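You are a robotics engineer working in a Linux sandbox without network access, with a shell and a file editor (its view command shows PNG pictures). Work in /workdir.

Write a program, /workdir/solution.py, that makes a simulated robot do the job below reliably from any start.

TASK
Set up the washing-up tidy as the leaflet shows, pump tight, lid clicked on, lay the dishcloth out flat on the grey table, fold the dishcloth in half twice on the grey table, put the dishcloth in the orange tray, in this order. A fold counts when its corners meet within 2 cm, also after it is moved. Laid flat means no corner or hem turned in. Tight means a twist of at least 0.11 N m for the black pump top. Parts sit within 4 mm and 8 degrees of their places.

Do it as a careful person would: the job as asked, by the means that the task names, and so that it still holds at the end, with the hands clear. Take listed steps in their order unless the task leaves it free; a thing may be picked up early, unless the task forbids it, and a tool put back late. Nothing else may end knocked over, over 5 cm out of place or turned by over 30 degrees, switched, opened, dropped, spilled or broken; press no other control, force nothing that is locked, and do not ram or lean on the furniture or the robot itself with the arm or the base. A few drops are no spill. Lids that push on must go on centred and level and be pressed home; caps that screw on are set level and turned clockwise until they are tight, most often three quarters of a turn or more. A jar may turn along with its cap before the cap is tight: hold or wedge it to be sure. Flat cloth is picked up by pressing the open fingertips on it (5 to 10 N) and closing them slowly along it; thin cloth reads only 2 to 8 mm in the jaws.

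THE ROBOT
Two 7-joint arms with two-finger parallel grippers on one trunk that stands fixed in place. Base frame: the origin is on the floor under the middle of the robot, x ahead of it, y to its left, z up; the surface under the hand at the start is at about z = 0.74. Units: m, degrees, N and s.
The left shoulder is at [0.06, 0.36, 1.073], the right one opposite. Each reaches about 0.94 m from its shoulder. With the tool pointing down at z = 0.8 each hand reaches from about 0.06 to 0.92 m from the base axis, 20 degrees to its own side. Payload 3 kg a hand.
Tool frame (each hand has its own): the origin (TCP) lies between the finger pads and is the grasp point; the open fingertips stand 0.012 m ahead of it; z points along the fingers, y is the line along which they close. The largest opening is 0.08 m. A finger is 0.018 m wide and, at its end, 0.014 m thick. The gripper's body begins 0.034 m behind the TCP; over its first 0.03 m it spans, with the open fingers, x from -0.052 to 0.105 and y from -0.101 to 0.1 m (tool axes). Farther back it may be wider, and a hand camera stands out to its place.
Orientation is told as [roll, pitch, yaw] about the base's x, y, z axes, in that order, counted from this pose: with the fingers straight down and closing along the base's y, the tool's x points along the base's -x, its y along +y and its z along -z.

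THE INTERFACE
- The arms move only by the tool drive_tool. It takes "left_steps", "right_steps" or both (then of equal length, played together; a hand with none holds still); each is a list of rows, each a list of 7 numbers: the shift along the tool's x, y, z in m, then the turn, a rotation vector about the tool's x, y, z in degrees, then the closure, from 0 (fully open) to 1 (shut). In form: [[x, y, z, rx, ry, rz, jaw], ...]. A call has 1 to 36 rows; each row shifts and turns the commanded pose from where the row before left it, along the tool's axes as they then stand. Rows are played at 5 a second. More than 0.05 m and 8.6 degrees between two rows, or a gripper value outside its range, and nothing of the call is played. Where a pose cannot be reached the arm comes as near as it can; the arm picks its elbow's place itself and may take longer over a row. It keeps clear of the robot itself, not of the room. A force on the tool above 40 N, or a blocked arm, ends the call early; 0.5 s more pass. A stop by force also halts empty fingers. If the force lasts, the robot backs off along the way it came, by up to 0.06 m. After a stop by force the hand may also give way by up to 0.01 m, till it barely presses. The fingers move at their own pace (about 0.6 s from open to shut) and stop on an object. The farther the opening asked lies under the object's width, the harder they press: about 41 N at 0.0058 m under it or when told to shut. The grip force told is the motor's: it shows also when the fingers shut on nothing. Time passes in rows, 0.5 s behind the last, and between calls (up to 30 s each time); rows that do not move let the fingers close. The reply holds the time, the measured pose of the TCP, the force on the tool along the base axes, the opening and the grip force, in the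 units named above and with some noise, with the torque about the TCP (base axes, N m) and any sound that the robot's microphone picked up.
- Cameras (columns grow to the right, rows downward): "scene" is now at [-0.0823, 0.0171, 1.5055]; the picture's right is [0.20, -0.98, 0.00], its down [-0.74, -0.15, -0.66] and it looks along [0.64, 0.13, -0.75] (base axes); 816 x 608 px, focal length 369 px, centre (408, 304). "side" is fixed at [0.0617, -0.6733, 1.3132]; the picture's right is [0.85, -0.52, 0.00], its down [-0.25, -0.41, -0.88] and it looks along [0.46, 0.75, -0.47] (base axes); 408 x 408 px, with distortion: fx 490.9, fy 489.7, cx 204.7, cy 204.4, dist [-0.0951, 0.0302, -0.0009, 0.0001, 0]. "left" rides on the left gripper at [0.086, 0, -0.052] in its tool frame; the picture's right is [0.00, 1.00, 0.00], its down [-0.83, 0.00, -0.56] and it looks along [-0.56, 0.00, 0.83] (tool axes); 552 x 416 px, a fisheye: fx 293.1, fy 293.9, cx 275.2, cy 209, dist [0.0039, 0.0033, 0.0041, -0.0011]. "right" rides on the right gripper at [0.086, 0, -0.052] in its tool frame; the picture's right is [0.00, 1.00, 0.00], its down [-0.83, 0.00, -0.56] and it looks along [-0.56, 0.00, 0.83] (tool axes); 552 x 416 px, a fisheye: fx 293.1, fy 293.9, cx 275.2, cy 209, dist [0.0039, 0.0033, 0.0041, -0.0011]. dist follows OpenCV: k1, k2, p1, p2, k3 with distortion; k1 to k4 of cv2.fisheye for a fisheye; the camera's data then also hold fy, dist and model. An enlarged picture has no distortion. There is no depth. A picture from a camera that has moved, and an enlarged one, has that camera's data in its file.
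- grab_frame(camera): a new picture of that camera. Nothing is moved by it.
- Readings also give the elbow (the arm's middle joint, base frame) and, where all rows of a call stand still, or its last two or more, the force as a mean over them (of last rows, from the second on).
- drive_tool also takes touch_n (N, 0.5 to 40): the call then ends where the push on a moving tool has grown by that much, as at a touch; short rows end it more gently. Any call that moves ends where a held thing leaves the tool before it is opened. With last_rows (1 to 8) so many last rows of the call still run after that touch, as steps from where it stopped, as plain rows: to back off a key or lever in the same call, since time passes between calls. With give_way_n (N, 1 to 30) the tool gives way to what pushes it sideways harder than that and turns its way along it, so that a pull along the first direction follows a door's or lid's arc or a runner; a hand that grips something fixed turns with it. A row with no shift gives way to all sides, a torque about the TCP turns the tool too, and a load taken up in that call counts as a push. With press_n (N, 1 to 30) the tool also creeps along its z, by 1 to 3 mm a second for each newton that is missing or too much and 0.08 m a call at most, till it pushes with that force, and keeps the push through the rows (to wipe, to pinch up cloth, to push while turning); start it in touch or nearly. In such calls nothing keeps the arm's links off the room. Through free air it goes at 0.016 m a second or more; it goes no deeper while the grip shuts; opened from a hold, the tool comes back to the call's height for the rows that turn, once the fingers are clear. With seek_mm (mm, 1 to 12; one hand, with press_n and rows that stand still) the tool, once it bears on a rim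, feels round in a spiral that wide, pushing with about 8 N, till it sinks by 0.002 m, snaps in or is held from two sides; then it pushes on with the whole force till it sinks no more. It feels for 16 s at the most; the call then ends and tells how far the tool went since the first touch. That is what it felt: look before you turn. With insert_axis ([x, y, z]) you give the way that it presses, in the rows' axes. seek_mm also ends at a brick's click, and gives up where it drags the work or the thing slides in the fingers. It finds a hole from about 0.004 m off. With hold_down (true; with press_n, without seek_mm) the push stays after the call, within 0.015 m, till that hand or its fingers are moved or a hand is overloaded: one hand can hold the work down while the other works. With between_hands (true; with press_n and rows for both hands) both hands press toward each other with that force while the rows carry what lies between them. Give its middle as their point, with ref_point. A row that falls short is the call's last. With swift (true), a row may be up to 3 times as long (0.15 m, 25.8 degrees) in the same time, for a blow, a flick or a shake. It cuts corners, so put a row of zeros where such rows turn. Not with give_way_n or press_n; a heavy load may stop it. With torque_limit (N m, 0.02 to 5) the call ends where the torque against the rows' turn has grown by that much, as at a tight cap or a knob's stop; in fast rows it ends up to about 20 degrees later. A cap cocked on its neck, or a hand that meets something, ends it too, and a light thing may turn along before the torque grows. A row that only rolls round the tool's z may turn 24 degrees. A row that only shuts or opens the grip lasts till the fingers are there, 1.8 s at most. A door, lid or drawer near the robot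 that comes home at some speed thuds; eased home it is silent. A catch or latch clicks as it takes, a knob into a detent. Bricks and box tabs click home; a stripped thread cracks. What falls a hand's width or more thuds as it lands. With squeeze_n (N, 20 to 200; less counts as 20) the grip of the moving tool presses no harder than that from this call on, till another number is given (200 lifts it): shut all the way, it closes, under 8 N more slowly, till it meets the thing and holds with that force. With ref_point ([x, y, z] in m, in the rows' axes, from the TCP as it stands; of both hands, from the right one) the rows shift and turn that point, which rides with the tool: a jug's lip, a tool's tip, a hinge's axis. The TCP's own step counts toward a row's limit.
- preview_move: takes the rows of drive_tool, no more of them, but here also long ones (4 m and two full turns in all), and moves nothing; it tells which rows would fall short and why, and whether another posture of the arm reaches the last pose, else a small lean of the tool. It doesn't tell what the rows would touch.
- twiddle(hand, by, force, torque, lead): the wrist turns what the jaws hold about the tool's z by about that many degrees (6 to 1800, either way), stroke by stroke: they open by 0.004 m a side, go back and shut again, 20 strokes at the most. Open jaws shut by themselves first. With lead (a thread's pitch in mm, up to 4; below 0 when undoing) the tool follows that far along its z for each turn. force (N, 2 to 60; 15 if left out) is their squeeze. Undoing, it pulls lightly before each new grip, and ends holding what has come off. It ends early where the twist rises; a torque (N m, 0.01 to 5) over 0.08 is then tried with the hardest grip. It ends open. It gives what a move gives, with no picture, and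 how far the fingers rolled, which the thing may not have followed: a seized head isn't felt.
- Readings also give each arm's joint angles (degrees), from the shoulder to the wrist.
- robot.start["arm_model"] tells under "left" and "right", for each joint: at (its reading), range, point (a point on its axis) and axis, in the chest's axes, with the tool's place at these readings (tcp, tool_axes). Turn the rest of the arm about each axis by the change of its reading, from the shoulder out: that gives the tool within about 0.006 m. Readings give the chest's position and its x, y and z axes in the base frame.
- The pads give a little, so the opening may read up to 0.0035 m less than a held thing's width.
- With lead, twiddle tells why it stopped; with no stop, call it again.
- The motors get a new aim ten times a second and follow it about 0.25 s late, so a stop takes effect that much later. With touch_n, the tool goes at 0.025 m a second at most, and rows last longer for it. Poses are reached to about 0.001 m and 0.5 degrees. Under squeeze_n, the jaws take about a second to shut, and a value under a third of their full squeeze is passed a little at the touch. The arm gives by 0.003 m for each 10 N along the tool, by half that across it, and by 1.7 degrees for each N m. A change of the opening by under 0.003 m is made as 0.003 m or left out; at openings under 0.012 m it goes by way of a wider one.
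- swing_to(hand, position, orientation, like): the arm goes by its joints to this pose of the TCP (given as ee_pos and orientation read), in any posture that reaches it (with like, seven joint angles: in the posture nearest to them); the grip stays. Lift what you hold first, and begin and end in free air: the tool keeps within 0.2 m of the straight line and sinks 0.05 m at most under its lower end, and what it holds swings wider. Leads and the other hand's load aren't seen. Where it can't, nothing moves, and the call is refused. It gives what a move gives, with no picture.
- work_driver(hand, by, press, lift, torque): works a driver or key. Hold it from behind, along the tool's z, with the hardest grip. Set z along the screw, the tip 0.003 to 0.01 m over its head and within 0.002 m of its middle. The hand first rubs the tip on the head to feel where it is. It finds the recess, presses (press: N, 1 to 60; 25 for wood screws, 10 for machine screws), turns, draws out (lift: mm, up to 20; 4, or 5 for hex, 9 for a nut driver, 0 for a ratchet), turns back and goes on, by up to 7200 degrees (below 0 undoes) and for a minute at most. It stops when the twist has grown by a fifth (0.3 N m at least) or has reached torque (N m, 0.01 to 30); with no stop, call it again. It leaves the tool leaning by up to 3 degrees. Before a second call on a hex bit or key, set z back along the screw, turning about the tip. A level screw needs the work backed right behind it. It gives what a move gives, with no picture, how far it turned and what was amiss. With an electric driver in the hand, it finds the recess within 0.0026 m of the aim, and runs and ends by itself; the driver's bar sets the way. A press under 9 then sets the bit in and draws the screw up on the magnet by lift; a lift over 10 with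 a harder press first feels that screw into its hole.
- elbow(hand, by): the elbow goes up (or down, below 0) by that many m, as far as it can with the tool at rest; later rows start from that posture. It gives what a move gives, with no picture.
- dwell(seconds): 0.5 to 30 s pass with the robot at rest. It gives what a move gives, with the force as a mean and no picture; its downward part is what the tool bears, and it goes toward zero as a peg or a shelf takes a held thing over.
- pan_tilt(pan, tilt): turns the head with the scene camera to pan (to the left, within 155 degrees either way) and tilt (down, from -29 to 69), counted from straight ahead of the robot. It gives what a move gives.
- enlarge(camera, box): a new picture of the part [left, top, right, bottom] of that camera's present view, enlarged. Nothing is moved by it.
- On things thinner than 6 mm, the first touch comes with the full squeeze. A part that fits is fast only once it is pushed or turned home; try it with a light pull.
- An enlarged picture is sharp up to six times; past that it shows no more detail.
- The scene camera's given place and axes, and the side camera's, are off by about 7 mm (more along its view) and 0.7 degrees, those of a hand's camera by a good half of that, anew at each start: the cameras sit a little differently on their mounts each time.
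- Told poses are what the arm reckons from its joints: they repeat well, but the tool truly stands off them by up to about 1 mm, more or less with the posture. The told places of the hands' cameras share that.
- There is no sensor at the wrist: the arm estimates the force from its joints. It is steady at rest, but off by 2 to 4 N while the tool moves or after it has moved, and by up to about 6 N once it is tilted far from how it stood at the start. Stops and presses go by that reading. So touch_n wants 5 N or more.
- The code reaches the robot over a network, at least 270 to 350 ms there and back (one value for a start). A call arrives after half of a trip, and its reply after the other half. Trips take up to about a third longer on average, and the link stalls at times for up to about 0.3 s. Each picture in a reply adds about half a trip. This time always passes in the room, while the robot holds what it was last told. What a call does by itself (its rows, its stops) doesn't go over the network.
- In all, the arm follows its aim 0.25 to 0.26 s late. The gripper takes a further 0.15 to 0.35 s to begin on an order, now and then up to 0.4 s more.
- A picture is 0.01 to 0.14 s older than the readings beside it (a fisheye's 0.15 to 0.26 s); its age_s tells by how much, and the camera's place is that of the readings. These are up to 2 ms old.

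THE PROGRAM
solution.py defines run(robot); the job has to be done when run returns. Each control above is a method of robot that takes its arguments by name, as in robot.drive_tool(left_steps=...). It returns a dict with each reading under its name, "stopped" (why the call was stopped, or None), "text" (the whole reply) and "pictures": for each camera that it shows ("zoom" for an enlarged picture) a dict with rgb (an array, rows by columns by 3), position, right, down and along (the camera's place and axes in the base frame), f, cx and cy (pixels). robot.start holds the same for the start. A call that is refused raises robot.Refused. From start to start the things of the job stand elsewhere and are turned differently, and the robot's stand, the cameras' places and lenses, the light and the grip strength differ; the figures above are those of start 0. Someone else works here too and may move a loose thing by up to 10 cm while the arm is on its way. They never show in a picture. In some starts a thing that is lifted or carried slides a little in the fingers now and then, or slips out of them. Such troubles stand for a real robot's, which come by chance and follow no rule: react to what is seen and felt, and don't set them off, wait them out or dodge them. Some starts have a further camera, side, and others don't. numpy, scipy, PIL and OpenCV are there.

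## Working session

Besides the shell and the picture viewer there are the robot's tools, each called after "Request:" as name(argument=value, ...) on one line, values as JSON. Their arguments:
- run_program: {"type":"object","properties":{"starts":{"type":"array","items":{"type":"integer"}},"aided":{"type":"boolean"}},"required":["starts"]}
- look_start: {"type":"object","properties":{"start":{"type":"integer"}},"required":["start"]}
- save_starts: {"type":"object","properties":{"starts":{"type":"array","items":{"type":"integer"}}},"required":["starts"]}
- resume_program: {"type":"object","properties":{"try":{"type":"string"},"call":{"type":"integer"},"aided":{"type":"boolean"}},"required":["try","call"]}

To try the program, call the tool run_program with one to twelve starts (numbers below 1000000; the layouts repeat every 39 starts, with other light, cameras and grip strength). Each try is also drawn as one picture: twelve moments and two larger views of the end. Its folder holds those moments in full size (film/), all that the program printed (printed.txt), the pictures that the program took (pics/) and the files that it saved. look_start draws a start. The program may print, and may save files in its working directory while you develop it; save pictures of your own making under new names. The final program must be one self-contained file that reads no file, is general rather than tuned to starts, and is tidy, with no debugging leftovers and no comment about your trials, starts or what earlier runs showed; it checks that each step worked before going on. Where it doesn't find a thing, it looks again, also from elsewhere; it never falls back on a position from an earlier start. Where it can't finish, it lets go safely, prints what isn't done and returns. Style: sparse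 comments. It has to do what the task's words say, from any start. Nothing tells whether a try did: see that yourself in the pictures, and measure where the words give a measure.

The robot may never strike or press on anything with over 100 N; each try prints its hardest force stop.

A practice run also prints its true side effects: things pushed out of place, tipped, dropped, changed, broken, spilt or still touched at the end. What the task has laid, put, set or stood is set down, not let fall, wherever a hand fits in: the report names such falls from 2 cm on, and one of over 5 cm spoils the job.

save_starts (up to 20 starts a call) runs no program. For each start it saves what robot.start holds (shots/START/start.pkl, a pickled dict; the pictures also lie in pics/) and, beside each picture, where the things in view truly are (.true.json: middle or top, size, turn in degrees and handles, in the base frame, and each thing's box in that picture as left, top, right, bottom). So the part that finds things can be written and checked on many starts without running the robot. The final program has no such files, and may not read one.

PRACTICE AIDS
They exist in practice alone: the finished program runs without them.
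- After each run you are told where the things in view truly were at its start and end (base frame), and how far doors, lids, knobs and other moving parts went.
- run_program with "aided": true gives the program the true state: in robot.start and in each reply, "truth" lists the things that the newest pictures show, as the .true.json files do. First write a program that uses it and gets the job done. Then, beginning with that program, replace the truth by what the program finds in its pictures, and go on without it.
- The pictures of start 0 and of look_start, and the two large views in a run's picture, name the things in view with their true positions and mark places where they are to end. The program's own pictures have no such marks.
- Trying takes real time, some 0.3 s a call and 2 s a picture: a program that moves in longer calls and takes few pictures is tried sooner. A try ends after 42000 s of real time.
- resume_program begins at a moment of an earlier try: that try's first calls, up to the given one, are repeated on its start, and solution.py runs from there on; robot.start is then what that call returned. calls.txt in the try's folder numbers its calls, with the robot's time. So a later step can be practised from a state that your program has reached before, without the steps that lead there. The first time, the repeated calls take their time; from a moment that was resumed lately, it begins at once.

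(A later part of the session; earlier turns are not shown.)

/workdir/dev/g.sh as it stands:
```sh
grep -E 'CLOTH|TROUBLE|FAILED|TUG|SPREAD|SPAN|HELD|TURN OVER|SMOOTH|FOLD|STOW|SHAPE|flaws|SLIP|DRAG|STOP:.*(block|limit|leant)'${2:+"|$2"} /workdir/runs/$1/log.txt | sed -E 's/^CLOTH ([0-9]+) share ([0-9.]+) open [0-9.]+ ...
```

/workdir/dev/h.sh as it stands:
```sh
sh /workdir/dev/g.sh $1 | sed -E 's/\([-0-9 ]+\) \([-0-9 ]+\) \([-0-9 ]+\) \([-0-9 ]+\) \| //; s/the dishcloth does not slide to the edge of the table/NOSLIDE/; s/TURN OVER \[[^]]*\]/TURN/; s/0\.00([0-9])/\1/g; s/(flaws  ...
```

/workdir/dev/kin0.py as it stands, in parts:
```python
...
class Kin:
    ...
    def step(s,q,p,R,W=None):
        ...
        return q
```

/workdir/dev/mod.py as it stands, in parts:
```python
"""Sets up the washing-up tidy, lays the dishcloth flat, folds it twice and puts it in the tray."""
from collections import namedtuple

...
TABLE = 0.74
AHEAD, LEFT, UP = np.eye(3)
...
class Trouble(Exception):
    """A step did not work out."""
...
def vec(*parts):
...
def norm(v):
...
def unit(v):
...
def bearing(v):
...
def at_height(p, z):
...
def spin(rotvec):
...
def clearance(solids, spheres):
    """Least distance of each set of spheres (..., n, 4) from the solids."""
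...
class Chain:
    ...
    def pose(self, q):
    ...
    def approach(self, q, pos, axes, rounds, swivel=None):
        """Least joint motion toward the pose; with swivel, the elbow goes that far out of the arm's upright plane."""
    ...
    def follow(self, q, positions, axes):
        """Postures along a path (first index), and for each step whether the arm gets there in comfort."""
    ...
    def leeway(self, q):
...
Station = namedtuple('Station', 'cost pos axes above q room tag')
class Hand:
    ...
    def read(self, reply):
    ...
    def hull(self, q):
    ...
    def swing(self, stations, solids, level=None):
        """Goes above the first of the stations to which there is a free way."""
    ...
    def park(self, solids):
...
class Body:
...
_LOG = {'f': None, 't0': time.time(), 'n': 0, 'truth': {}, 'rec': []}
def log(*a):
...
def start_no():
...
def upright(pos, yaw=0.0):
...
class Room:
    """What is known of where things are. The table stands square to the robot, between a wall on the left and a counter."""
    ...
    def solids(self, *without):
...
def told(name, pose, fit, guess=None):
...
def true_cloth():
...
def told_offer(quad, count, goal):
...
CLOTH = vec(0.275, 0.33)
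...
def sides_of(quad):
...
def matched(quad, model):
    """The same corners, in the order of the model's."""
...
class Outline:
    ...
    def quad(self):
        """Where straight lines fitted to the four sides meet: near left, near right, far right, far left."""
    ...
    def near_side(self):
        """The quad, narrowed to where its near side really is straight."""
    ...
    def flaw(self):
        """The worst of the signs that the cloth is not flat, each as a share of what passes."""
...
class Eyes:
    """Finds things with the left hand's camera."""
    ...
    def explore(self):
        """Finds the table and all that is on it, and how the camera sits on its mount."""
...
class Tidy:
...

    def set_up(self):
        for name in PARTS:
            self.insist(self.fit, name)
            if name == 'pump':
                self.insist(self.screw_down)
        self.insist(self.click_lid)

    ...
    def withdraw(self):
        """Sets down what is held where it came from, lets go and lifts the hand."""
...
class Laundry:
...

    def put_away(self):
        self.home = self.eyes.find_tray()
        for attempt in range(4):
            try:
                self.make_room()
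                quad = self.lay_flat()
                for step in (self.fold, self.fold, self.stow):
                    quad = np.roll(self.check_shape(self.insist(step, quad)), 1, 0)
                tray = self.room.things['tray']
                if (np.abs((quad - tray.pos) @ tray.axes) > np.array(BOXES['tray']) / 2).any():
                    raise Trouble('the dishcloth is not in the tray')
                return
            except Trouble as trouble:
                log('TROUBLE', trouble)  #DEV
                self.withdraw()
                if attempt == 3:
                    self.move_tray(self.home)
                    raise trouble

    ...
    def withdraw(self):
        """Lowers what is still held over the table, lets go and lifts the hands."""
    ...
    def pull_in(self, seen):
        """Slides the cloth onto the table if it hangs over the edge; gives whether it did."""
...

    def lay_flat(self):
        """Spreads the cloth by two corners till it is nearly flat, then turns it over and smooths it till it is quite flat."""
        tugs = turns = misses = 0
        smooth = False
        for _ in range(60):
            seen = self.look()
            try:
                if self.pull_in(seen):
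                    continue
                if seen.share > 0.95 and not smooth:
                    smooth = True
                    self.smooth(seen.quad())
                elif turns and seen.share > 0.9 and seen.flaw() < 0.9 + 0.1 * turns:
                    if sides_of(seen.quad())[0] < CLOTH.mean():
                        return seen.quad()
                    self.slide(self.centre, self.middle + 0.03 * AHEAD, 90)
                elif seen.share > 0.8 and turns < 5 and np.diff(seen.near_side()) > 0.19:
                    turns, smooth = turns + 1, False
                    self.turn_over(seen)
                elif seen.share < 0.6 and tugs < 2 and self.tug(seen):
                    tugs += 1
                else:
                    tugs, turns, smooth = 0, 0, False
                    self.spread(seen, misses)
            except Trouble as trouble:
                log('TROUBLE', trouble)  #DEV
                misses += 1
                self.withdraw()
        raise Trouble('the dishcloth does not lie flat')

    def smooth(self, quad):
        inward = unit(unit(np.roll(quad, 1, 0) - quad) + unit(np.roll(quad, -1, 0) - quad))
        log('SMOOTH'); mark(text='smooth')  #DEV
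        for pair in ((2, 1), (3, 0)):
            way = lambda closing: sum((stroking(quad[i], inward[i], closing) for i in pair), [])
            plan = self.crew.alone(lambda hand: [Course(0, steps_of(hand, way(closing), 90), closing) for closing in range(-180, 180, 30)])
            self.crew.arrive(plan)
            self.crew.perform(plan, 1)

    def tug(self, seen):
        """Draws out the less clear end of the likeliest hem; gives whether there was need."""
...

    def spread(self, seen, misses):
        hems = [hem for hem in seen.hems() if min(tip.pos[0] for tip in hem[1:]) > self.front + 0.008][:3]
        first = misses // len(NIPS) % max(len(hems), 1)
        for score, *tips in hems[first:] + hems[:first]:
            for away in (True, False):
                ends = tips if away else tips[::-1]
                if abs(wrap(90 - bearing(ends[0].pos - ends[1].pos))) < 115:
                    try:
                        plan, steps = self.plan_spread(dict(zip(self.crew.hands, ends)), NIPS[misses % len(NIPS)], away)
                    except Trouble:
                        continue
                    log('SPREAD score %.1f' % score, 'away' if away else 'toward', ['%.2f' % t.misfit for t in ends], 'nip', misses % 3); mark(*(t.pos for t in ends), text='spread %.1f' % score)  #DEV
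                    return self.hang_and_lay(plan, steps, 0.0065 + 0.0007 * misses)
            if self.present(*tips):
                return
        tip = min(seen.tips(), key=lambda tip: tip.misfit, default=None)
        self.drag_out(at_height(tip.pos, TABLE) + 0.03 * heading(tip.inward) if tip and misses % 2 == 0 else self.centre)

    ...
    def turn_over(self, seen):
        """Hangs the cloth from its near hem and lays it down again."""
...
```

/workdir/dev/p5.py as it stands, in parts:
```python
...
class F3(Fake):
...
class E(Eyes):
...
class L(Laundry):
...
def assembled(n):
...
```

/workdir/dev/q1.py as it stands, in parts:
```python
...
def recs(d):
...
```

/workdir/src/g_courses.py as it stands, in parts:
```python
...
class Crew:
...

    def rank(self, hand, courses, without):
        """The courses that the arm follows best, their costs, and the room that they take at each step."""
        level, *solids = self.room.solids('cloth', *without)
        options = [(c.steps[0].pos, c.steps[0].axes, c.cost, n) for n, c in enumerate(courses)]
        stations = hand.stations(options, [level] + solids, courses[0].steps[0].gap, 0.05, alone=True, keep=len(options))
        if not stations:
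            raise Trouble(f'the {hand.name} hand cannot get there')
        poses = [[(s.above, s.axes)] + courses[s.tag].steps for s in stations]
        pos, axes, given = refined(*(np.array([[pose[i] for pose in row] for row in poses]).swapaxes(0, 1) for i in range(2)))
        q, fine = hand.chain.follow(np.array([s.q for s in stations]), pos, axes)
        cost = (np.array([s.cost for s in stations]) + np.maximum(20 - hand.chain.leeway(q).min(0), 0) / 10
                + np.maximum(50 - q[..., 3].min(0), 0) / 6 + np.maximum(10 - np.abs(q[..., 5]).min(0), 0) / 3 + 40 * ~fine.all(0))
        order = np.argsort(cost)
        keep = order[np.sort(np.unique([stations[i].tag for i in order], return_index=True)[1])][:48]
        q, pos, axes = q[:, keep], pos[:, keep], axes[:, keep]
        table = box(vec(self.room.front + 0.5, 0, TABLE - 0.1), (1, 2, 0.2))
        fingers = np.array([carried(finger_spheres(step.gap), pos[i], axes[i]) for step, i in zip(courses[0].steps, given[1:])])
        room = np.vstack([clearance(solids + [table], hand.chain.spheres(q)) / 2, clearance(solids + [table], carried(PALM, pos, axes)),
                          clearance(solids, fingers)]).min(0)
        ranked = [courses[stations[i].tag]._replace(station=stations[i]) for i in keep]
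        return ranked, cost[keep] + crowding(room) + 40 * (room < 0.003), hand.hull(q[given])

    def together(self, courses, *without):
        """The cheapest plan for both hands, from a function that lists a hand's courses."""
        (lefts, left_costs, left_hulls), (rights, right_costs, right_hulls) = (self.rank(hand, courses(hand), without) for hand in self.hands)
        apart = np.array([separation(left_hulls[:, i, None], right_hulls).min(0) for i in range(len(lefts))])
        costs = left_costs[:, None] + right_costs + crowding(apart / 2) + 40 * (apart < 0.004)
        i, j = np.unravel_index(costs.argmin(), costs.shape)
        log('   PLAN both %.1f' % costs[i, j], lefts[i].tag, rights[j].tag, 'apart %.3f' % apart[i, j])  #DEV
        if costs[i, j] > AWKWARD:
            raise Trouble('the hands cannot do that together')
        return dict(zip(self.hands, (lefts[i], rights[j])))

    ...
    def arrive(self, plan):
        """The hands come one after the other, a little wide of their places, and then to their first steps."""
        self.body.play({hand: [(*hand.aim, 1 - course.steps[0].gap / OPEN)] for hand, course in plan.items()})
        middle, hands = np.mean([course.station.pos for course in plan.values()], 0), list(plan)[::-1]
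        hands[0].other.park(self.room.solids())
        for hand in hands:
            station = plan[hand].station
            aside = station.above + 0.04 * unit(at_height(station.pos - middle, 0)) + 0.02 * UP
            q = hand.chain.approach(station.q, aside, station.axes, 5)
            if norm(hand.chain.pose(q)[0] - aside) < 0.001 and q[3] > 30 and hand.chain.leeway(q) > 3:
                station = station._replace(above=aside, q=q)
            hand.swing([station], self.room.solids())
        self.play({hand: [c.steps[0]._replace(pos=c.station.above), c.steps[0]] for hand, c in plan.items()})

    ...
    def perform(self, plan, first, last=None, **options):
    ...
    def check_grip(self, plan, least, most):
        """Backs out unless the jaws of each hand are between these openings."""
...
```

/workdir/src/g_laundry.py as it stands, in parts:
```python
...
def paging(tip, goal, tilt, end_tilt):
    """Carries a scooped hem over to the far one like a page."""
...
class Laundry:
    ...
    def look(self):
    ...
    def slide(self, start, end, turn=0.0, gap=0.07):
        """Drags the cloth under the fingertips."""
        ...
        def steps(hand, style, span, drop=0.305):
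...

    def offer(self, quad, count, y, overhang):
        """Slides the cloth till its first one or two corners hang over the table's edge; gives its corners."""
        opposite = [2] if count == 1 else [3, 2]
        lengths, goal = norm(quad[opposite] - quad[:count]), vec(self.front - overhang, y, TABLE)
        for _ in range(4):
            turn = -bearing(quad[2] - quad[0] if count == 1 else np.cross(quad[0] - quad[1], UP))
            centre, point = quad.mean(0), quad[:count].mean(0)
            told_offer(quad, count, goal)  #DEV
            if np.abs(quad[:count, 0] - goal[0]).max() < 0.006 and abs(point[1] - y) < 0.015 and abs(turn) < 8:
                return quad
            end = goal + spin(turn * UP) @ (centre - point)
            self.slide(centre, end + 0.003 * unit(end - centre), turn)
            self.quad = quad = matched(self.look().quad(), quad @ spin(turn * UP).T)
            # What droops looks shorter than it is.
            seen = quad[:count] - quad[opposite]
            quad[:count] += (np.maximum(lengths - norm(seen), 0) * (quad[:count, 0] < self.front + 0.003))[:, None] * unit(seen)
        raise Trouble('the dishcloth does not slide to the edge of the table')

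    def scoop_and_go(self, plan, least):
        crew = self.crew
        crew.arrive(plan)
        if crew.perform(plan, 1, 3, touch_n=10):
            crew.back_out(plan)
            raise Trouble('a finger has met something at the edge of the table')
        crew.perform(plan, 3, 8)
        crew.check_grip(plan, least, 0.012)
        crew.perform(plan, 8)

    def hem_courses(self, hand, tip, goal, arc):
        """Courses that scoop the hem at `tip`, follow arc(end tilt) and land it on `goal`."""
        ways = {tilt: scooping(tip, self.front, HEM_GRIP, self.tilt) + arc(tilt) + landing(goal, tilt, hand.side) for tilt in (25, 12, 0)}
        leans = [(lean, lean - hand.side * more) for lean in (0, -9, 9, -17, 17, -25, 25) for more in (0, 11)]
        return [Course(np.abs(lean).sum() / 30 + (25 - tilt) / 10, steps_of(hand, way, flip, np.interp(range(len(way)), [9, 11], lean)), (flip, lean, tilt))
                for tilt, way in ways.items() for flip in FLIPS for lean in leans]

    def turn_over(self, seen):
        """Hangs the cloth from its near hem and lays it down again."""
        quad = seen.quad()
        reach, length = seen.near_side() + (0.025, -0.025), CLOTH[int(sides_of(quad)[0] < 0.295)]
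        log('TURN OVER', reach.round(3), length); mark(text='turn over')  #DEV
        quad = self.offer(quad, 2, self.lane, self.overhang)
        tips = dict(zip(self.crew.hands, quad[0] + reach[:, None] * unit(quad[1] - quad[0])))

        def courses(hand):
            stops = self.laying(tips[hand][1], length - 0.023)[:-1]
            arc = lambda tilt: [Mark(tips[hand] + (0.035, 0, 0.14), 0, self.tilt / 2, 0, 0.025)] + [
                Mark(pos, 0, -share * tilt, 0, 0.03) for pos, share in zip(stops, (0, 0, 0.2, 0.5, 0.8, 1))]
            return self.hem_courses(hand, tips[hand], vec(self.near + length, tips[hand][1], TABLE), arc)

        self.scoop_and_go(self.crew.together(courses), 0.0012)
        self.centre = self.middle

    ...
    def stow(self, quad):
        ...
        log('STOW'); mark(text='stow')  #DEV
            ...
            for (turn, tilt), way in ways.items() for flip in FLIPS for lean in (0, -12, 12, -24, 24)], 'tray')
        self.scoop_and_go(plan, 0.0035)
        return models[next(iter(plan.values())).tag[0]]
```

```bash
cd /workdir; python3 dev/s1.py 028 029 | grep -v "^28_10/[3-9][0-9]" | cut -c1-70
```

```text
28_4/27 0.74 sc2.9 t m0.08,0.09 n0 sp267 g2.2,2.6 > 0.85
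29_55/4 0.44 sc2.9 a m0.08,0.14 n0 sp208 g2.3,3.4 > 0.97
28_2/3 0.37 sc2.6 a m0.07,0.15 n0 sp215 g2.2,2.4 > 0.97
29_48/4 0.76 sc2.5 t m0.08,0.08 n0 sp220 g2.2,1.9 > 0.84
28_11/5 0.44 sc2.3 a m0.07,0.15 n0 sp212 g2.3,2.5 > 0.92
29_54/7 0.55 sc2.2 a m0.06,0.09 n0 sp206 g2.4,2.4 > 0.94
29_44/5 0.64 sc2.1 t m0.08,0.08 n0 sp276 g2.0,3.6 > 0.88
28_6/15 0.73 sc2.0 a m0.11,0.26 n1 sp278 g2.0,2.5 > 0.99
29_52/13 0.76 sc2.0 t m0.14,0.08 n2 sp278 g3.2,2.9 > 0.82
29_45/13 0.62 sc1.8 t m0.11,0.21 n2 sp246 g2.4,2.6 > 0.62
29_53/5 0.38 sc1.8 a m0.09,0.18 n0 sp210 g1.8,2.5 > 0.94
28_0/4 0.39 sc1.7 a m0.07,0.18 n0 sp216 g1.8,2.5 > 0.98
28_14/5 0.37 sc1.5 a m0.09,0.15 n0 sp208 g2.3,2.6 > 0.95
28_8/7 0.49 sc1.5 a m0.17,0.15 n0 sp218 g2.3,2.5 > 0.96
28_10/155 0.96 sc1.3 a m0.16,0.19 n0 sp274 g2.3,1.6 > 0.97
28_14/73 0.44 sc1.3 t m0.19,0.17 n2 sp323 g3.4,2.6 > 0.65
29_43/6 0.33 sc1.2 a m0.10,0.29 n0 sp221 g2.4,3.2 > 0.96
29_46/6 0.43 sc1.1 a m0.15,0.07 n0 sp200 g2.2,2.5 > 0.96
28_12/83 0.69 sc1.0 t m0.27,0.10 n0 sp209 g1.5,2.3 > 0.84
28_4/6 0.33 sc1.0 a m0.10,0.29 n0 sp211 g2.2,2.6 > 0.97
29_45/14 0.62 sc1.0 t m0.10,0.12 n2 sp198 g2.0,3.3 > 0.59
29_45/17 0.69 sc1.0 t m0.12,0.25 n2 sp210 g0.9,3.7 > 0.68
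28_12/35 0.69 sc0.8 t m0.17,0.13 n0 sp208 g2.3,2.3 > 0.80
28_4/58 0.99 sc0.8 a m0.20,0.14 n0 sp208 g2.2,2.6 > 0.92
28_12/34 0.42 sc0.5 t m0.32,0.16 n0 sp200 g3.4,2.3 > 0.69
28_9/3 0.29 sc0.5 a m0.13,0.18 n0 sp224 g1.8,2.4 > 0.75
29_48/3 0.29 sc0.5 a m0.13,0.18 n0 sp217 g2.6,3.8 > 0.76
28_6/33 1.02 sc0.4 t m0.18,0.10 n2 sp231 g2.4,2.3 > 0.90
28_12/82 0.52 sc0.2 t m0.13,0.37 n0 sp183 g2.3,2.7 > 0.69
28_6/13 0.64 sc0.2 a m0.08,0.28 n1 sp215 g2.0,3.7 > 0.72
28_19/112 0.84 sc0.1 a m0.08,0.29 n1 sp223 g2.5,2.2 > 0.83
28_9/4 0.75 sc0.1 t m0.08,0.28 n0 sp184 g2.4,2.4 > 0.10
29_54/25 0.25 sc0.1 t m0.25,0.21 n1 sp196 g2.4,2.6 > 0.67
28_10/4 0.43 sc0.0 a m0.29,0.28 n0 sp211 g3.9,2.3 > 0.92
29_51/12 0.37 sc0.0 a m0.13,0.26 n0 sp210 g2.4,3.2 > 0.88
29_58/5 0.40 sc0.0 a m0.33,0.20 n0 sp219 g2.4,2.7 > 0.94
28_8/5 0.29 sc-0.1 a m0.08,0.25 n0 sp223 g2.3,3.2 > 0.41
28_6/14 0.72 sc-0.2 a m0.27,0.32 n1 sp209 g2.5,3.5 > 0.73
28_7/4 0.32 sc-0.2 a m0.27,0.07 n0 sp207 g1.6,2.5 > 0.89
28_19/103 0.62 sc-0.3 a m0.20,0.08 n1 sp231 g2.2,2.2 > 0.81
29_52/12 0.62 sc-0.3 t m0.22,0.07 n2 sp255 g2.9,2.6 > 0.76
28_12/80 0.37 sc-0.4 t m0.24,0.14 n0 sp325 g3.0,1.9 > 0.51
28_4/26 0.28 sc-0.4 t m0.31,0.07 n0 sp261 g2.6,2.6 > 0.74
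29_49/4 0.43 sc-0.5 a m0.29,0.27 n0 sp208 g3.1,2.4 > 0.92
28_12/70 0.52 sc-1.0 a m0.18,0.20 n1 sp326 g1.5,1.9 > 0.50
28_14/76 0.64 sc-1.0 a m0.33,0.18 n0 sp200 g3.6,2.0 > 0.93
28_19/92 0.26 sc-1.1 t m0.24,0.30 n2 sp197 g4.0,5.9 > 0.26
29_45/12 0.57 sc-1.1 a m0.28,0.33 n2 sp241 g3.3,4.4 > 0.62
29_45/16 0.66 sc-1.2 t m0.28,0.29 n2 sp250 g4.4,3.1 > 0.69
29_51/8 0.27 sc-1.2 a m0.12,0.14 n0 sp325 g2.1,3.8 > 0.36
28_12/19 0.27 sc-1.3 a m0.24,0.33 n1 sp324 g2.7,2.7 > 0.36
28_12/45 0.73 sc-1.3 a m0.23,0.29 n1 sp223 g2.7,2.3 > 0.79
28_6/7 0.36 sc-1.3 a m0.26,0.07 n1 sp325 g2.5,3.0 > 0.53
29_45/9 0.42 sc-1.4 t m0.29,0.26 n2 sp284 g2.0,3.3 > 0.56
28_12/27 0.31 sc-1.5 a m0.28,0.29 n1 sp204 g3.0,3.8 > 0.43
28_12/55 0.32 sc-1.5 a m0.28,0.28 n1 sp274 g2.7,2.3 > 0.57
28_19/7 0.56 sc-1.5 a m0.33,0.26 n1 sp228 g5.3,2.2 > 0.93
29_52/26 0.73 sc-1.6 a m0.20,0.19 n2 sp196 g2.2,2.6 > 0.84
28_19/95 0.27 sc-1.7 a m0.29,0.33 n2 sp209 g4.0,4.3 > 0.24
28_12/59 0.36 sc-1.8 a m0.23,0.28 n1 sp266 g1.5,2.3 > 0.97
28_19/44 0.30 sc-1.8 a m0.20,0.21 n2 sp196 g5.0,0.0 > 0.21
28_12/28 0.43 sc-1.9 a m0.33,0.29 n1 sp192 g2.7,3.8 > 0.42
28_14/67 0.24 sc-1.9 t m0.28,0.31 n1 sp232 g2.3,1.6 > 0.26
28_12/49 0.30 sc-2.3 a m0.28,0.27 n1 sp230 g2.3,3.0 > 0.50
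28_14/70 0.26 sc-2.3 t m0.25,0.18 n1 sp307 g2.0,2.0 > 0.43
28_19/102 0.28 sc-2.3 a m0.28,0.29 n1 sp295 g2.8,2.2 > 0.62
29_44/4 0.33 sc-2.6 a m0.31,0.25 n0 sp280 g2.2,3.8 > 0.64
28_14/75 0.66 sc-2.7 a m0.28,0.39 n0 sp304 g2.7,3.9 > 0.64
28_6/12 0.32 sc-3.1 a m0.31,0.32 n1 sp313 g5.1,2.7 > 0.64
```

```bash
cd /workdir; python3 dev/sheet.py /tmp/a.jpg 6 0.62 $(ls runs/029_start45/top*.jpg | head -18); sh dev/h.sh 029_start45 | head -30
```

```text
(+3) C3 0.22 h68 78 50 219 152 TUG 0.32 0.30 
C4 0.29 h48 103 70 239 206 TUG 0.31 0.14 
C5 0.29 h40 105 56 238 204 TUG 0.32 0.15 
C6 0.36 h44 106 102 234 262 TUG 0.33 0.08 SPR -0.5 away [0.33, 0.08] nip 0 HELD [84, 33] !! the grip has missed 
C7 0.38 h40 112 105 234 269 TUG 0.35 0.14 SPR -0.5 away [0.35, 0.14] nip 1 HELD [0.0, 22] !! the grip has missed 
C8 0.41 h41 113 111 226 265 TUG 0.28 0.28 
C9 0.42 h40 135 104 226 268 TUG 0.26 0.29 SPR -1.4 toward [0.29, 0.26] nip 2 HELD [2, 33] SPAN 0.284 2 33 
C10 0.56 h38 162 167 134 268 TUG 0.30 0.36 
C11 0.58 h28 164 183 120 257 TUG 0.29 0.34 
C12 0.57 h28 169 186 118 256 SPR -1.1 away [0.28, 0.33] nip 2 SLIP HELD [33, 48] SPAN 0.241 33 44 
C13 0.62 h36 155 262 145 246 SPR 1.8 toward [0.11, 0.21] nip 2 HELD [24, 4] SPAN 0.246 24 26 
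C14 0.62 h37 184 250 161 151 SPR 1.0 toward [0.10, 0.12] nip 2 HELD [2, 33] SPAN 0.198 2 33 
C15 0.59 h36 197 264 79 163 TUG 0.30 0.29 
C16 0.66 h46 217 308 94 170 SPR -1.2 toward [0.28, 0.29] nip 2 HELD [44, 51] SPAN 0.250 44 31 
C17 0.69 h41 209 270 75 284 SPR 1.0 toward [0.12, 0.25] nip 2 HELD [18, 42] SPAN 0.210 09 37 
C18 0.68 h38 229 225 130 253 SPR 0.5 away [0.14, 0.18] nip 2 HELD [46, 79] !! the grip has missed 
C19 0.65 h39 219 229 126 248 SPR 0.3 away [0.23, 0.31] nip 0 FAILED cap 
```

View /tmp/a.jpg

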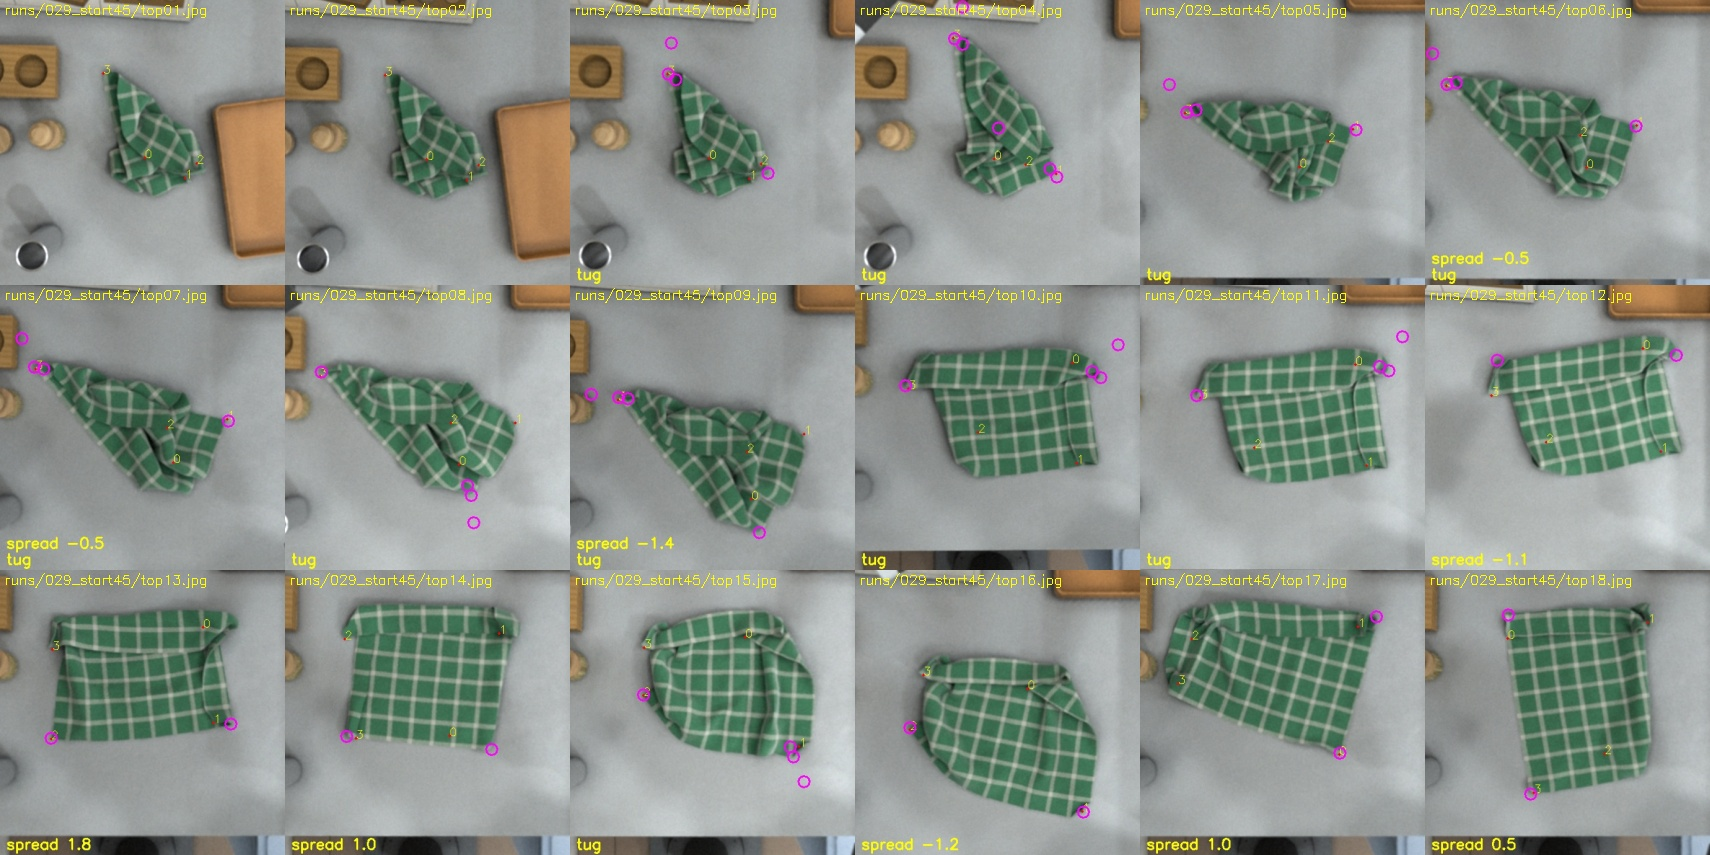

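```bash
cd /workdir; cp -r src /tmp/src_029; cat dev/p5.py dev/p6.py | head -120; cat dev/p7.py
```

```text
"""Planning of the cloth steps on the saved layouts, with an ideal cloth."""
from p1 import *
class F3(Fake):
    def reply(s):
        r=Fake.reply(s)
        for n in ('left','right'):
            if s.gap[n]<0.001: r[n+'_finger_gap']=0.004
        return r
class Seen:
    def __init__(s,q): s.q=q; s.centre=q.mean(0); s.edge=q; s.share=1
    def quad(s):
        q=s.q[np.argsort(bearing(s.q-s.q.mean(0)))]; return np.roll(q,-(np.roll(q,-1,0)-q)[:,1].argmin(),0).copy()
    def near_side(s): return np.array([0,sides_of(s.quad())[0]])
class E(Eyes):
    def look(s,wide=False): return None
    def find_tray(s):
        s.visit(s.room.things['tray'].pos,0.5,(0,10,20,30,40,50),-45+np.array([0,15,-15,30,-30])); return s.room.things['tray']
    def find_cloth(s,centre):
        s.visit(centre,0.47,(0,10,20,30)); q=s.q
        s.room.cloth=balls(np.linspace(np.linspace(q[0],q[1],8),np.linspace(q[3],q[2],8),8).reshape(-1,3)+.011*UP,.02); return Seen(q)
class L(Laundry):
    def slide(s,start,end,turn=0.0,gap=0.07):
        Laundry.slide(s,start,end,turn,gap); s.eyes.q=end-0.003*unit(end-start)+(s.eyes.q-start)@spin(turn*UP).T
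def assembled(n):
    room=layout(n)
    if os.environ.get('MOVE'):
        r=np.random.default_rng(n+100*int(os.environ['MOVE'])); d=vec(r.choice([.241,.291,.341,.391,.441])-room.front,r.choice([.549,.599,.649])-room.wall,0)
        room.front+=d[0]; room.wall+=d[1]; room.things={k:Pose(p.pos+d,p.axes) for k,p in room.things.items()}; room.cloth[:,:3]+=d
    for name in PARTS:
        room.things[name]=upright(room.seat(name),bearing(room.things['base'].axes[:,0])-90); room.fitted.append(name)
    return room
def rect(front,y,length,width,yaw=0):
    return vec(front+.027+length/2,y,TABLE)+np.array([(-1,1,0),(-1,-1,0),(1,-1,0),(1,1,0)])*(length/2,width/2,0)@spin(yaw*UP).T
if __name__=='__main__':
  mod.trace=lambda *a:None
  out=[]
  mod.log=lambda *a: out.append(' '.join(map(str,a)).replace('   PLAN ','').replace('np.float64','').replace(', ',',')) if 'PLAN' in str(a[0]) and ('both' in a[0] or float(a[0].split()[-1])>4) else None
  for n in map(int,sys.argv[1:]):
   for length,width in (CLOTH[::-1],CLOTH):
    f=F3(n); body=Body(f); room=assembled(n); eyes=E(body,room); job=L(body,room,eyes); t0=time.process_time(); out.clear()
    try:
        job.home=eyes.find_tray()
        job.move_tray(upright((min(job.front+0.55,0.94),room.wall-0.789,TABLE),90))
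        eyes.q=rect(room.front,job.lane,length,width,3); job.centre=job.middle
        out.append('T'); job.turn_over(job.look()); quad=eyes.q=rect(room.front,job.lane,length,width)
        out.append('M'); job.smooth(job.look().quad())
        if length<.3:
            job.slide(job.centre,job.middle+.03*AHEAD,90); raise Trouble('end')
        for step in (job.fold,job.fold,job.stow):
            out.append(step.__name__[0].upper()); eyes.q=step(quad); quad=np.roll(job.check_shape(eyes.q),1,0)
    except Trouble as e: out.append('!!! %s'%e)
    print(n,'%.2f %.2f'%(room.front,room.wall),length,'t %.0f cpu %.0f'%(f.t,time.process_time()-t0),' | '.join(out),flush=True)
"""Why courses fail."""
from p5 import *
def why(crew,hand,courses,without=(),top=6):
    level,*solids=crew.room.solids('cloth',*without); gap=courses[0].steps[0].gap
    options=[(c.steps[0].pos,c.steps[0].axes,c.cost,n) for n,c in enumerate(courses)]
    stations=hand.stations(options,[level]+solids,gap,0.05,alone=True,keep=len(options))
    print(' ',hand.name,len(courses),'courses',len(set(s.tag for s in stations)),'with stations')
    if not stations: return
    poses=[[(s.above,s.axes)]+courses[s.tag].steps for s in stations]
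    pos,axes,given=refined(*(np.array([[pose[i] for pose in row] for row in poses]).swapaxes(0,1) for i in range(2)))
    q,fine=hand.chain.follow(np.array([s.q for s in stations]),pos,axes)
    table=box(vec(crew.room.front+0.5,0,TABLE-0.1),(1,2,0.2))
    arm=np.array([clearance([s],hand.chain.spheres(q))/2 for s in solids+[table]]); palm=np.array([clearance([s],carried(PALM,pos,axes)) for s in solids+[table]]); fin=np.array([clearance([s],carried(finger_spheres(gap),pos,axes)) for s in solids])
    room=np.minimum(np.minimum(arm.min(0),palm.min(0)),fin.min(0))
    lee=hand.chain.leeway(q)
    cost=np.array([s.cost for s in stations])+np.maximum(20-lee.min(0),0)/10+np.maximum(50-q[...,3].min(0),0)/6+40*~fine.all(0)+crowding(room.min(0))+40*(room.min(0)<.003)
    step=lambda k:int(np.searchsorted(given,k))-1
    for i in np.argsort(cost)[:top]:
        k=lee[:,i].argmin(); j=np.minimum(q[k,i]-hand.chain.low,hand.chain.high-q[k,i]).argmin()
        f=lambda a:'%.3f(s%d@%d)'%(a[:,:,i].min(),a[:,:,i].min(1).argmin(),step(a[:,:,i].min(0).argmin()))
        print('    %.1f'%cost[i],courses[stations[i].tag].tag,'st %.1f'%stations[i].cost,'bad',sorted(set(step(k) for k in np.flatnonzero(~fine[:,i]))),'lee %.0f j%d@%d'%(lee[k,i],j,step(k)),'elbow %.0f'%q[:,i,3].min(),'arm',f(arm),'palm',f(palm),'fin',f(fin))
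def hook(job):
    crew=job.crew; t0,a0=crew.together,crew.alone
    def tog(courses,*w):
        try: return t0(courses,*w)
        except Trouble:
            for h in crew.hands: why(crew,h,courses(h),w)
            raise
    def al(courses,*w,hands=None):
        try: return a0(courses,*w,hands=hands)
        except Trouble:
            for h in hands or crew.hands: why(crew,h,courses(h),w)
            raise
    crew.together,crew.alone=tog,al
if __name__=='__main__':
  mod.trace=lambda *a:None
  mod.log=lambda *a: print(' '.join(map(str,a)).replace('np.float64','')) if 'PLAN' in str(a[0]) and ('both' in a[0] or float(a[0].split()[-1])>4) else None
  what=sys.argv[1]
  for n in map(int,sys.argv[2:]):
   for length,width in (CLOTH[::-1],CLOTH):
    f=F3(n); body=Body(f); room=assembled(n); eyes=E(body,room); job=L(body,room,eyes); hook(job)
    print('=====',n,'%.2f'%room.front,length)
    try:
        job.home=eyes.find_tray()
        job.move_tray(upright((min(job.front+0.55,0.94),room.wall-0.789,TABLE),90))
        eyes.q=rect(room.front,job.lane,length,width,3); job.centre=job.middle
        if 't' in what: job.turn_over(job.look())
        quad=eyes.q=rect(room.front,job.lane,length,width)
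        if 'f' in what:
          for step in (job.fold,job.fold,job.stow):
            print(step.__name__); eyes.q=step(quad); quad=np.roll(job.check_shape(eyes.q),1,0)
    except Trouble as e:
        import traceback; print('!!! %s'%e,[f.name for f in traceback.extract_tb(e.__traceback__)]); [print(h.name,h.pos.round(3),h.q.round(),'room',np.round([clearance([s],h.spheres(h.q)) for s in room.solids()[:8]+[h.other.bulk()]],3)) for h in job.crew.hands]
"""One round of lay_flat on real pictures."""
from p5 import *
from c1 import pictures
import re,traceback
class Stop(Exception): pass
class E2(E):
    def find_cloth(s,centre):
        if s.n: raise Stop()
        s.n=1; s.room.cloth=s.o.spheres(); return s.o
mod.trace=lambda *a:None
out=[]
mod.log=lambda *a: out.append(' '.join(map(str,a)).replace('   PLAN ','').replace('np.float64','').replace(', ',','))
for k,(tag,v,t) in enumerate(pictures()):
    if k%int(sys.argv[2])!=int(sys.argv[1]): continue
    n=int(re.findall(r'\d+',tag)[1])%39
    f=F3(n); body=Body(f); room=assembled(n); eyes=E2(body,room); job=Laundry(body,room,eyes); t0=time.process_time(); out.clear()
    room.things['tray']=upright((min(job.front+0.55,0.94),room.wall-0.789,TABLE),90)
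    eyes.o=Outline(v,np.array(t['centre'])); eyes.n=0; job.centre=eyes.o.centre
    try: job.lay_flat()
    except Stop: pass
    print(tag,'%.2f'%room.front,'share %.2f'%eyes.o.share,'t %.0f cpu %.0f'%(f.t,time.process_time()-t0),' | '.join(out),flush=True)
```

```bash
cd /workdir; python3 - <<'E'
import re
def sub(path, old, new, n=1):
    s=open(path).read()
    assert s.count(old)>=1, (path, old)
    open(path,'w').write(s.replace(old,new,n))
C='src/g_courses.py'; L='src/g_laundry.py'
sub(C,'''    def rank(self, hand, courses, without):
        """The courses that the arm follows best, their costs, and the room that they take at each step."""
        level, *solids = self.room.solids('cloth', *without)
        options = [(c.steps[0].pos, c.steps[0].axes, c.cost, n) for n, c in enumerate(courses)]
        stations = hand.stations(options, [level] + solids, courses[0].steps[0].gap, 0.05, alone=True, keep=len(options))
''','''    def rank(self, hand, courses, without, from_here=False):
        """The courses that the arm follows best, their costs, and the room that they take at each step."""
        level, *solids = self.room.solids('cloth', *without)
        options = [(c.steps[0].pos, c.steps[0].axes, c.cost, n) for n, c in enumerate(courses)]
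        if from_here:
            stations = [Station(cost, hand.pos, hand.axes, hand.pos, hand.q, None, n) for *_, cost, n in options]
        else:
            stations = hand.stations(options, [level] + solids, courses[0].steps[0].gap, 0.05, alone=True, keep=len(options))
''')
sub(C,'''    def together(self, courses, *without):''','''    def together(self, courses, from_here=False):''')
sub(C,'''(self.rank(hand, courses(hand), without) for hand in self.hands)''','''(self.rank(hand, courses(hand), (), from_here) for hand in self.hands)''')
sub(C,'''            station = plan[hand].station
            aside = station.above + 0.04 * unit(at_height(station.pos - middle, 0)) + 0.02 * UP
            q = hand.chain.approach(station.q, aside, station.axes, 5)
            if norm(hand.chain.pose(q)[0] - aside) < 0.001 and q[3] > 30 and hand.chain.leeway(q) > 3:
                station = station._replace(above=aside, q=q)
            hand.swing([station], self.room.solids())
''','''            station = plan[hand].station
            places = station.above + np.array([0.04, 0.08, 0.12, 0.16])[:, None] * (unit(at_height(station.pos - middle, 0)) + UP / 2)
            postures, fine = hand.chain.follow(station.q, places, [station.axes] * len(places))
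            fine &= clearance(self.room.solids(), hand.hull(postures)) > 0.01
            hand.swing([station._replace(above=p, q=q) for p, q in zip(places[fine], postures[fine])] + [station], self.room.solids())
''')
sub(L,'''    def scoop_and_go(self, plan, least):
''','''    def scoop(self, plan, least):
''')
sub(L,'''        crew.check_grip(plan, least, 0.012)
        crew.perform(plan, 8)
''','''        crew.check_grip(plan, least, 0.012)

    def carry_hem(self, courses):
        """Scoops with both hands and goes on, by a new plan if an arm has put its elbow elsewhere."""
        plan = self.crew.together(courses)
        self.scoop(plan, 0.0012)
        if all(abs(hand.q[2] - course.station.q[2]) < 20 for hand, course in plan.items()):
            return self.crew.perform(plan, 8)
        log('   REPLAN')  #DEV
        rest = lambda hand: [c._replace(steps=c.steps[8:]) for c in courses(hand) if c.tag[0] == plan[hand].tag[0]]
        self.crew.perform(self.crew.together(rest, from_here=True), 0)
''')
sub(L,"self.scoop_and_go(self.crew.together(courses), 0.0012)","self.carry_hem(courses)",2)
sub(L,"        self.scoop_and_go(plan, 0.0035)\n","        self.scoop(plan, 0.0035)\n        self.crew.perform(plan, 8)\n")
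s=open(L).read()
a=s.index("    def offer("); b=s.index("    def scoop(")
s=s[:a]+'''    def offer(self, quad, count, y, overhang):
        """Slides the cloth till its first one or two corners hang over the table's edge; gives its corners."""
        goal = vec(self.front - overhang, y, TABLE)
        for _ in range(4):
            turn = -bearing(quad[2] - quad[0] if count == 1 else np.cross(quad[0] - quad[1], UP))
            centre, point = quad.mean(0), quad[:count].mean(0)
            told_offer(quad, count, goal)  #DEV
            if np.abs(quad[:count, 0] - goal[0]).max() < 0.006 and abs(point[1] - y) < 0.015 and abs(turn) < 8:
                return quad
            end = goal + spin(turn * UP) @ (centre - point)
            self.slide(centre, end + 0.003 * unit(end - centre), turn)
            meant = end + (quad - centre) @ spin(turn * UP).T
            self.quad = quad = matched(self.look().quad(), meant)
            # What droops shows less overhang than it has.
            droops = quad[:count, 0] < self.front - 0.003
            quad[:count, 0] = np.where(droops, np.minimum(quad, meant)[:count, 0], quad[:count, 0])
        raise Trouble('the dishcloth does not slide to the edge of the table')

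'''+s[b:]
open(L,'w').write(s)
E
cat > dev/q9.py <<'E'
from q1 import recs
from p6 import *
mod.trace=lambda *a:None
f=F3(15); body=Body(f); room=assembled(15); eyes=E(body,room); job=L(body,room,eyes); crew=job.crew
room.things['tray']=upright((min(job.front+0.55,0.94),room.wall-0.789,TABLE),90)
r=recs('/workdir/runs/029_start54')[207][2]
for h in crew.hands: h.read(r)
def courses(h):
    tip=vec(job.front-job.overhang,-0.019+h.side*.065,TABLE); goal=tip+(.275,0,0)
    return job.hem_courses(h,tip,goal,lambda tilt:paging(tip,goal,job.tilt,tilt))
rest=lambda h:[c._replace(steps=c.steps[8:]) for c in courses(h) if c.tag[0]==-90*h.side]
R,c,_=crew.rank(body.left,rest(body.left),(),True)
for i in np.argsort(c)[:8]: print(R[i].tag,c[i].round(1))
crew.together(rest,True)
E
sh dev/b.sh r_cloth mod; cd dev; python3 q9.py
```

```text
(-90, (9, 9), 25) 1.3
(-90, (17, 17), 25) 1.6
(-90, (25, 14), 25) 1.7
(-90, (25, 25), 25) 2.3
(-90, (9, 9), 12) 2.4
(-90, (17, 6), 25) 2.6
(-90, (17, 17), 12) 2.6
(-90, (0, 0), 12) 2.9
   PLAN both 4.7 (-90, (0, 0), 12) (90, (0, 11), 25) apart 0.016
```

```bash
cd /workdir; python3 - <<'E'
def sub(path, old, new, n=1):
    s=open(path).read()
    assert s.count(old)>=1, (path, old)
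    open(path,'w').write(s.replace(old,new,n))
L='src/g_laundry.py'
s=open(L).read()
a=s.index("    def lay_flat("); b=s.index("    def smooth(")
s=s[:a]+'''    def lay_flat(self):
        """Spreads the cloth by two corners, then turns it over and smooths it till it is quite flat."""
        tugs, misses, shares, smoothed, passes = 0, 0, [], False, 0.9
        for _ in range(60):
            seen = self.look()
            try:
                if self.pull_in(seen):
                    continue
                if seen.share > 0.95 and not smoothed:
                    smoothed = True
                    self.smooth(seen.quad())
                    continue
                flat = shares and seen.share > 0.9 and seen.flaw() < passes
                if flat and sides_of(seen.quad())[0] < CLOTH.mean():
                    return seen.quad()
                gaining = len(shares) < (4 if seen.share > 0.9 else 2) or seen.share > max(shares) + 0.03
                if gaining and not flat and seen.share > 0.55 and np.diff(seen.near_side()) > 0.19:
                    shares, smoothed, passes = shares + [seen.share], False, max(passes + 0.1 * (seen.share > 0.9), 1)
                    self.turn_over(seen)
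                elif seen.share < 0.45 and tugs < 2 and self.tug(seen):
                    tugs += 1
                else:
                    self.spread(seen, misses, sideways=bool(shares))
                    tugs, misses, shares, smoothed = 0, 0, [], False
            except Trouble as trouble:
                log('TROUBLE', trouble)  #DEV
                tugs, misses = 0, misses + 1
                self.withdraw()
        raise Trouble('the dishcloth does not lie flat')

'''+s[b:]
open(L,'w').write(s)
sub(L,'''    def spread(self, seen, misses):
        hems = [hem for hem in seen.hems() if min(tip.pos[0] for tip in hem[1:]) > self.front + 0.008][:3]
''','''    def spread(self, seen, misses, sideways):
        """Hangs the cloth from the likeliest hem, or from its left or right side, and lays it down."""
        hems = [hem for hem in seen.hems() if min(tip.pos[0] for tip in hem[1:]) > self.front + 0.008]
        hems = sorted(hems, key=lambda hem: -hem[0] - 3 * sideways * (abs(unit(hem[1].pos - hem[2].pos)[0]) > 0.8))[:3]
''')
E
cat > src/h_run.py <<'E'
def run(robot):
    body, room = Body(robot), Room()
    eyes = Eyes(body, room)
    jobs = {'setting up the tidy': Tidy, 'laying out, folding and stowing the dishcloth': Laundry}
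    if start_no() in _LOG.get('cloth first', ()): jobs = dict(list(jobs.items())[::-1])  #DEV
    try:
        eyes.explore()
        for job, worker in list(jobs.items()):
            worker(body, room, eyes).work()
            del jobs[job]
            log('DONE', job)  #DEV
        print('The tidy is set up and the folded dishcloth is in the tray.')
    except (Trouble, robot.Refused) as trouble:
        log('FAILED', trouble)  #DEV
        print(f'Not done: {"; ".join(jobs)} ({trouble}).')
    for hand in (body.left, body.right):
        with suppress(Trouble):
            hand.park(room.solids())
E
sed -i 's/    def set_up(self):/    def work(self):/' src/f_tidy.py; sed -i 's/    def put_away(self):/    def work(self):/' src/g_laundry.py
sed -i 's/^from collections import namedtuple/from collections import namedtuple\nfrom contextlib import suppress/' src/a_core.py
cat > dev/r_mix.py <<'E'
_run = run
def run(robot):
    _LOG['cap'] = 740; _LOG['cloth first'] = range(78, 117)
    try: _run(robot)
    except TimeoutError: log('FAILED cap'); print('cap')
    C, op, top = true_cloth()
    print('corners apart %.0f mm, open %.2f' % (1000 * norm(C[:, None] - C).max(), op))
E
cat > dev/b.sh <<'E'
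cd /workdir
if [ "$1" = final ]; then python3 dev/build.py final src/a_core.py src/b_room.py src/c_view.py src/e_sheet.py src/d_parts.py src/f_tidy.py src/g_courses.py src/g_laundry.py src/h_run.py
else python3 dev/build.py $2 src/a_core.py src/b_room.py src/c_view.py dev/told.py src/e_sheet.py src/d_parts.py src/f_tidy.py src/g_courses.py src/g_laundry.py src/h_run.py dev/$1.py; fi
E
sh dev/b.sh r_mix mod; grep -c . dev/mod.py; for d in runs/027_start*; do echo $d $(grep -cE "TROUBLE" $d/log.txt) $(grep -h FAILED $d/log.txt); done; cd dev; sed -i 's/            job.slide(job.centre,job.middle+.03\*AHEAD,90); raise/            raise/' p5.py; timeout 500 python3 p5.py 15 8 12 | cut -c1-420
```

```text
1737
runs/027_start39 3
runs/027_start40 0
runs/027_start42 6 FAILED cannot find the tin
runs/027_start43 4
runs/027_start45 0
runs/027_start47 6 FAILED the grip on the pump has missed
runs/027_start48 0
runs/027_start49 1
runs/027_start50 0
runs/027_start51 6 FAILED the pump is not where it was
runs/027_start52 7 FAILED the grip on the pump has missed
runs/027_start55 4
15 0.29 0.55 0.33 t 268 cpu 11 T | both 11.1 (-90,(9,-2),0) (90,(-9,2),12) apart 0.019 | M | F | both 6.7 (-90,(0,-11),25) (90,(0,0),25) apart 0.030 | F | both 6.6 (-90,(0,-11),12) (90,(0,11),25) apart 0.013 | S
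15 0.29 0.55 0.275 t 109 cpu 3 T | both 7.8 (-90,(17,6),25) (90,(-9,2),25) apart 0.026 | M | !!! end
8 0.24 0.60 0.33 t 293 cpu 9 T | both 11.8 (-90,(9,-2),0) (90,(-9,2),12) apart 0.033 | M | F | both 8.2 (-90,(0,-11),25) (90,(-9,2),25) apart 0.025 | F | both 8.7 (-90,(0,-11),0) (90,(0,11),25) apart 0.016 | S
8 0.24 0.60 0.275 t 112 cpu 4 T | both 9.5 (-90,(9,-2),25) (90,(-17,-6),25) apart 0.037 | M | !!! end
12 0.44 0.55 0.33 t 276 cpu 9 T | both 15.0 (-90,(0,-11),0) (-90,(25,36),0) apart 0.092 | M | F | both 4.9 (-90,(0,-11),12) (90,(-9,2),12) apart 0.076 | F | both 3.4 (-90,(-9,-9),25) (90,(0,11),25) apart 0.026 | S
12 0.44 0.55 0.275 t 117 cpu 4 T | both 5.1 (-90,(9,-2),12) (90,(-9,2),12) apart 0.071 | M | !!! end
```

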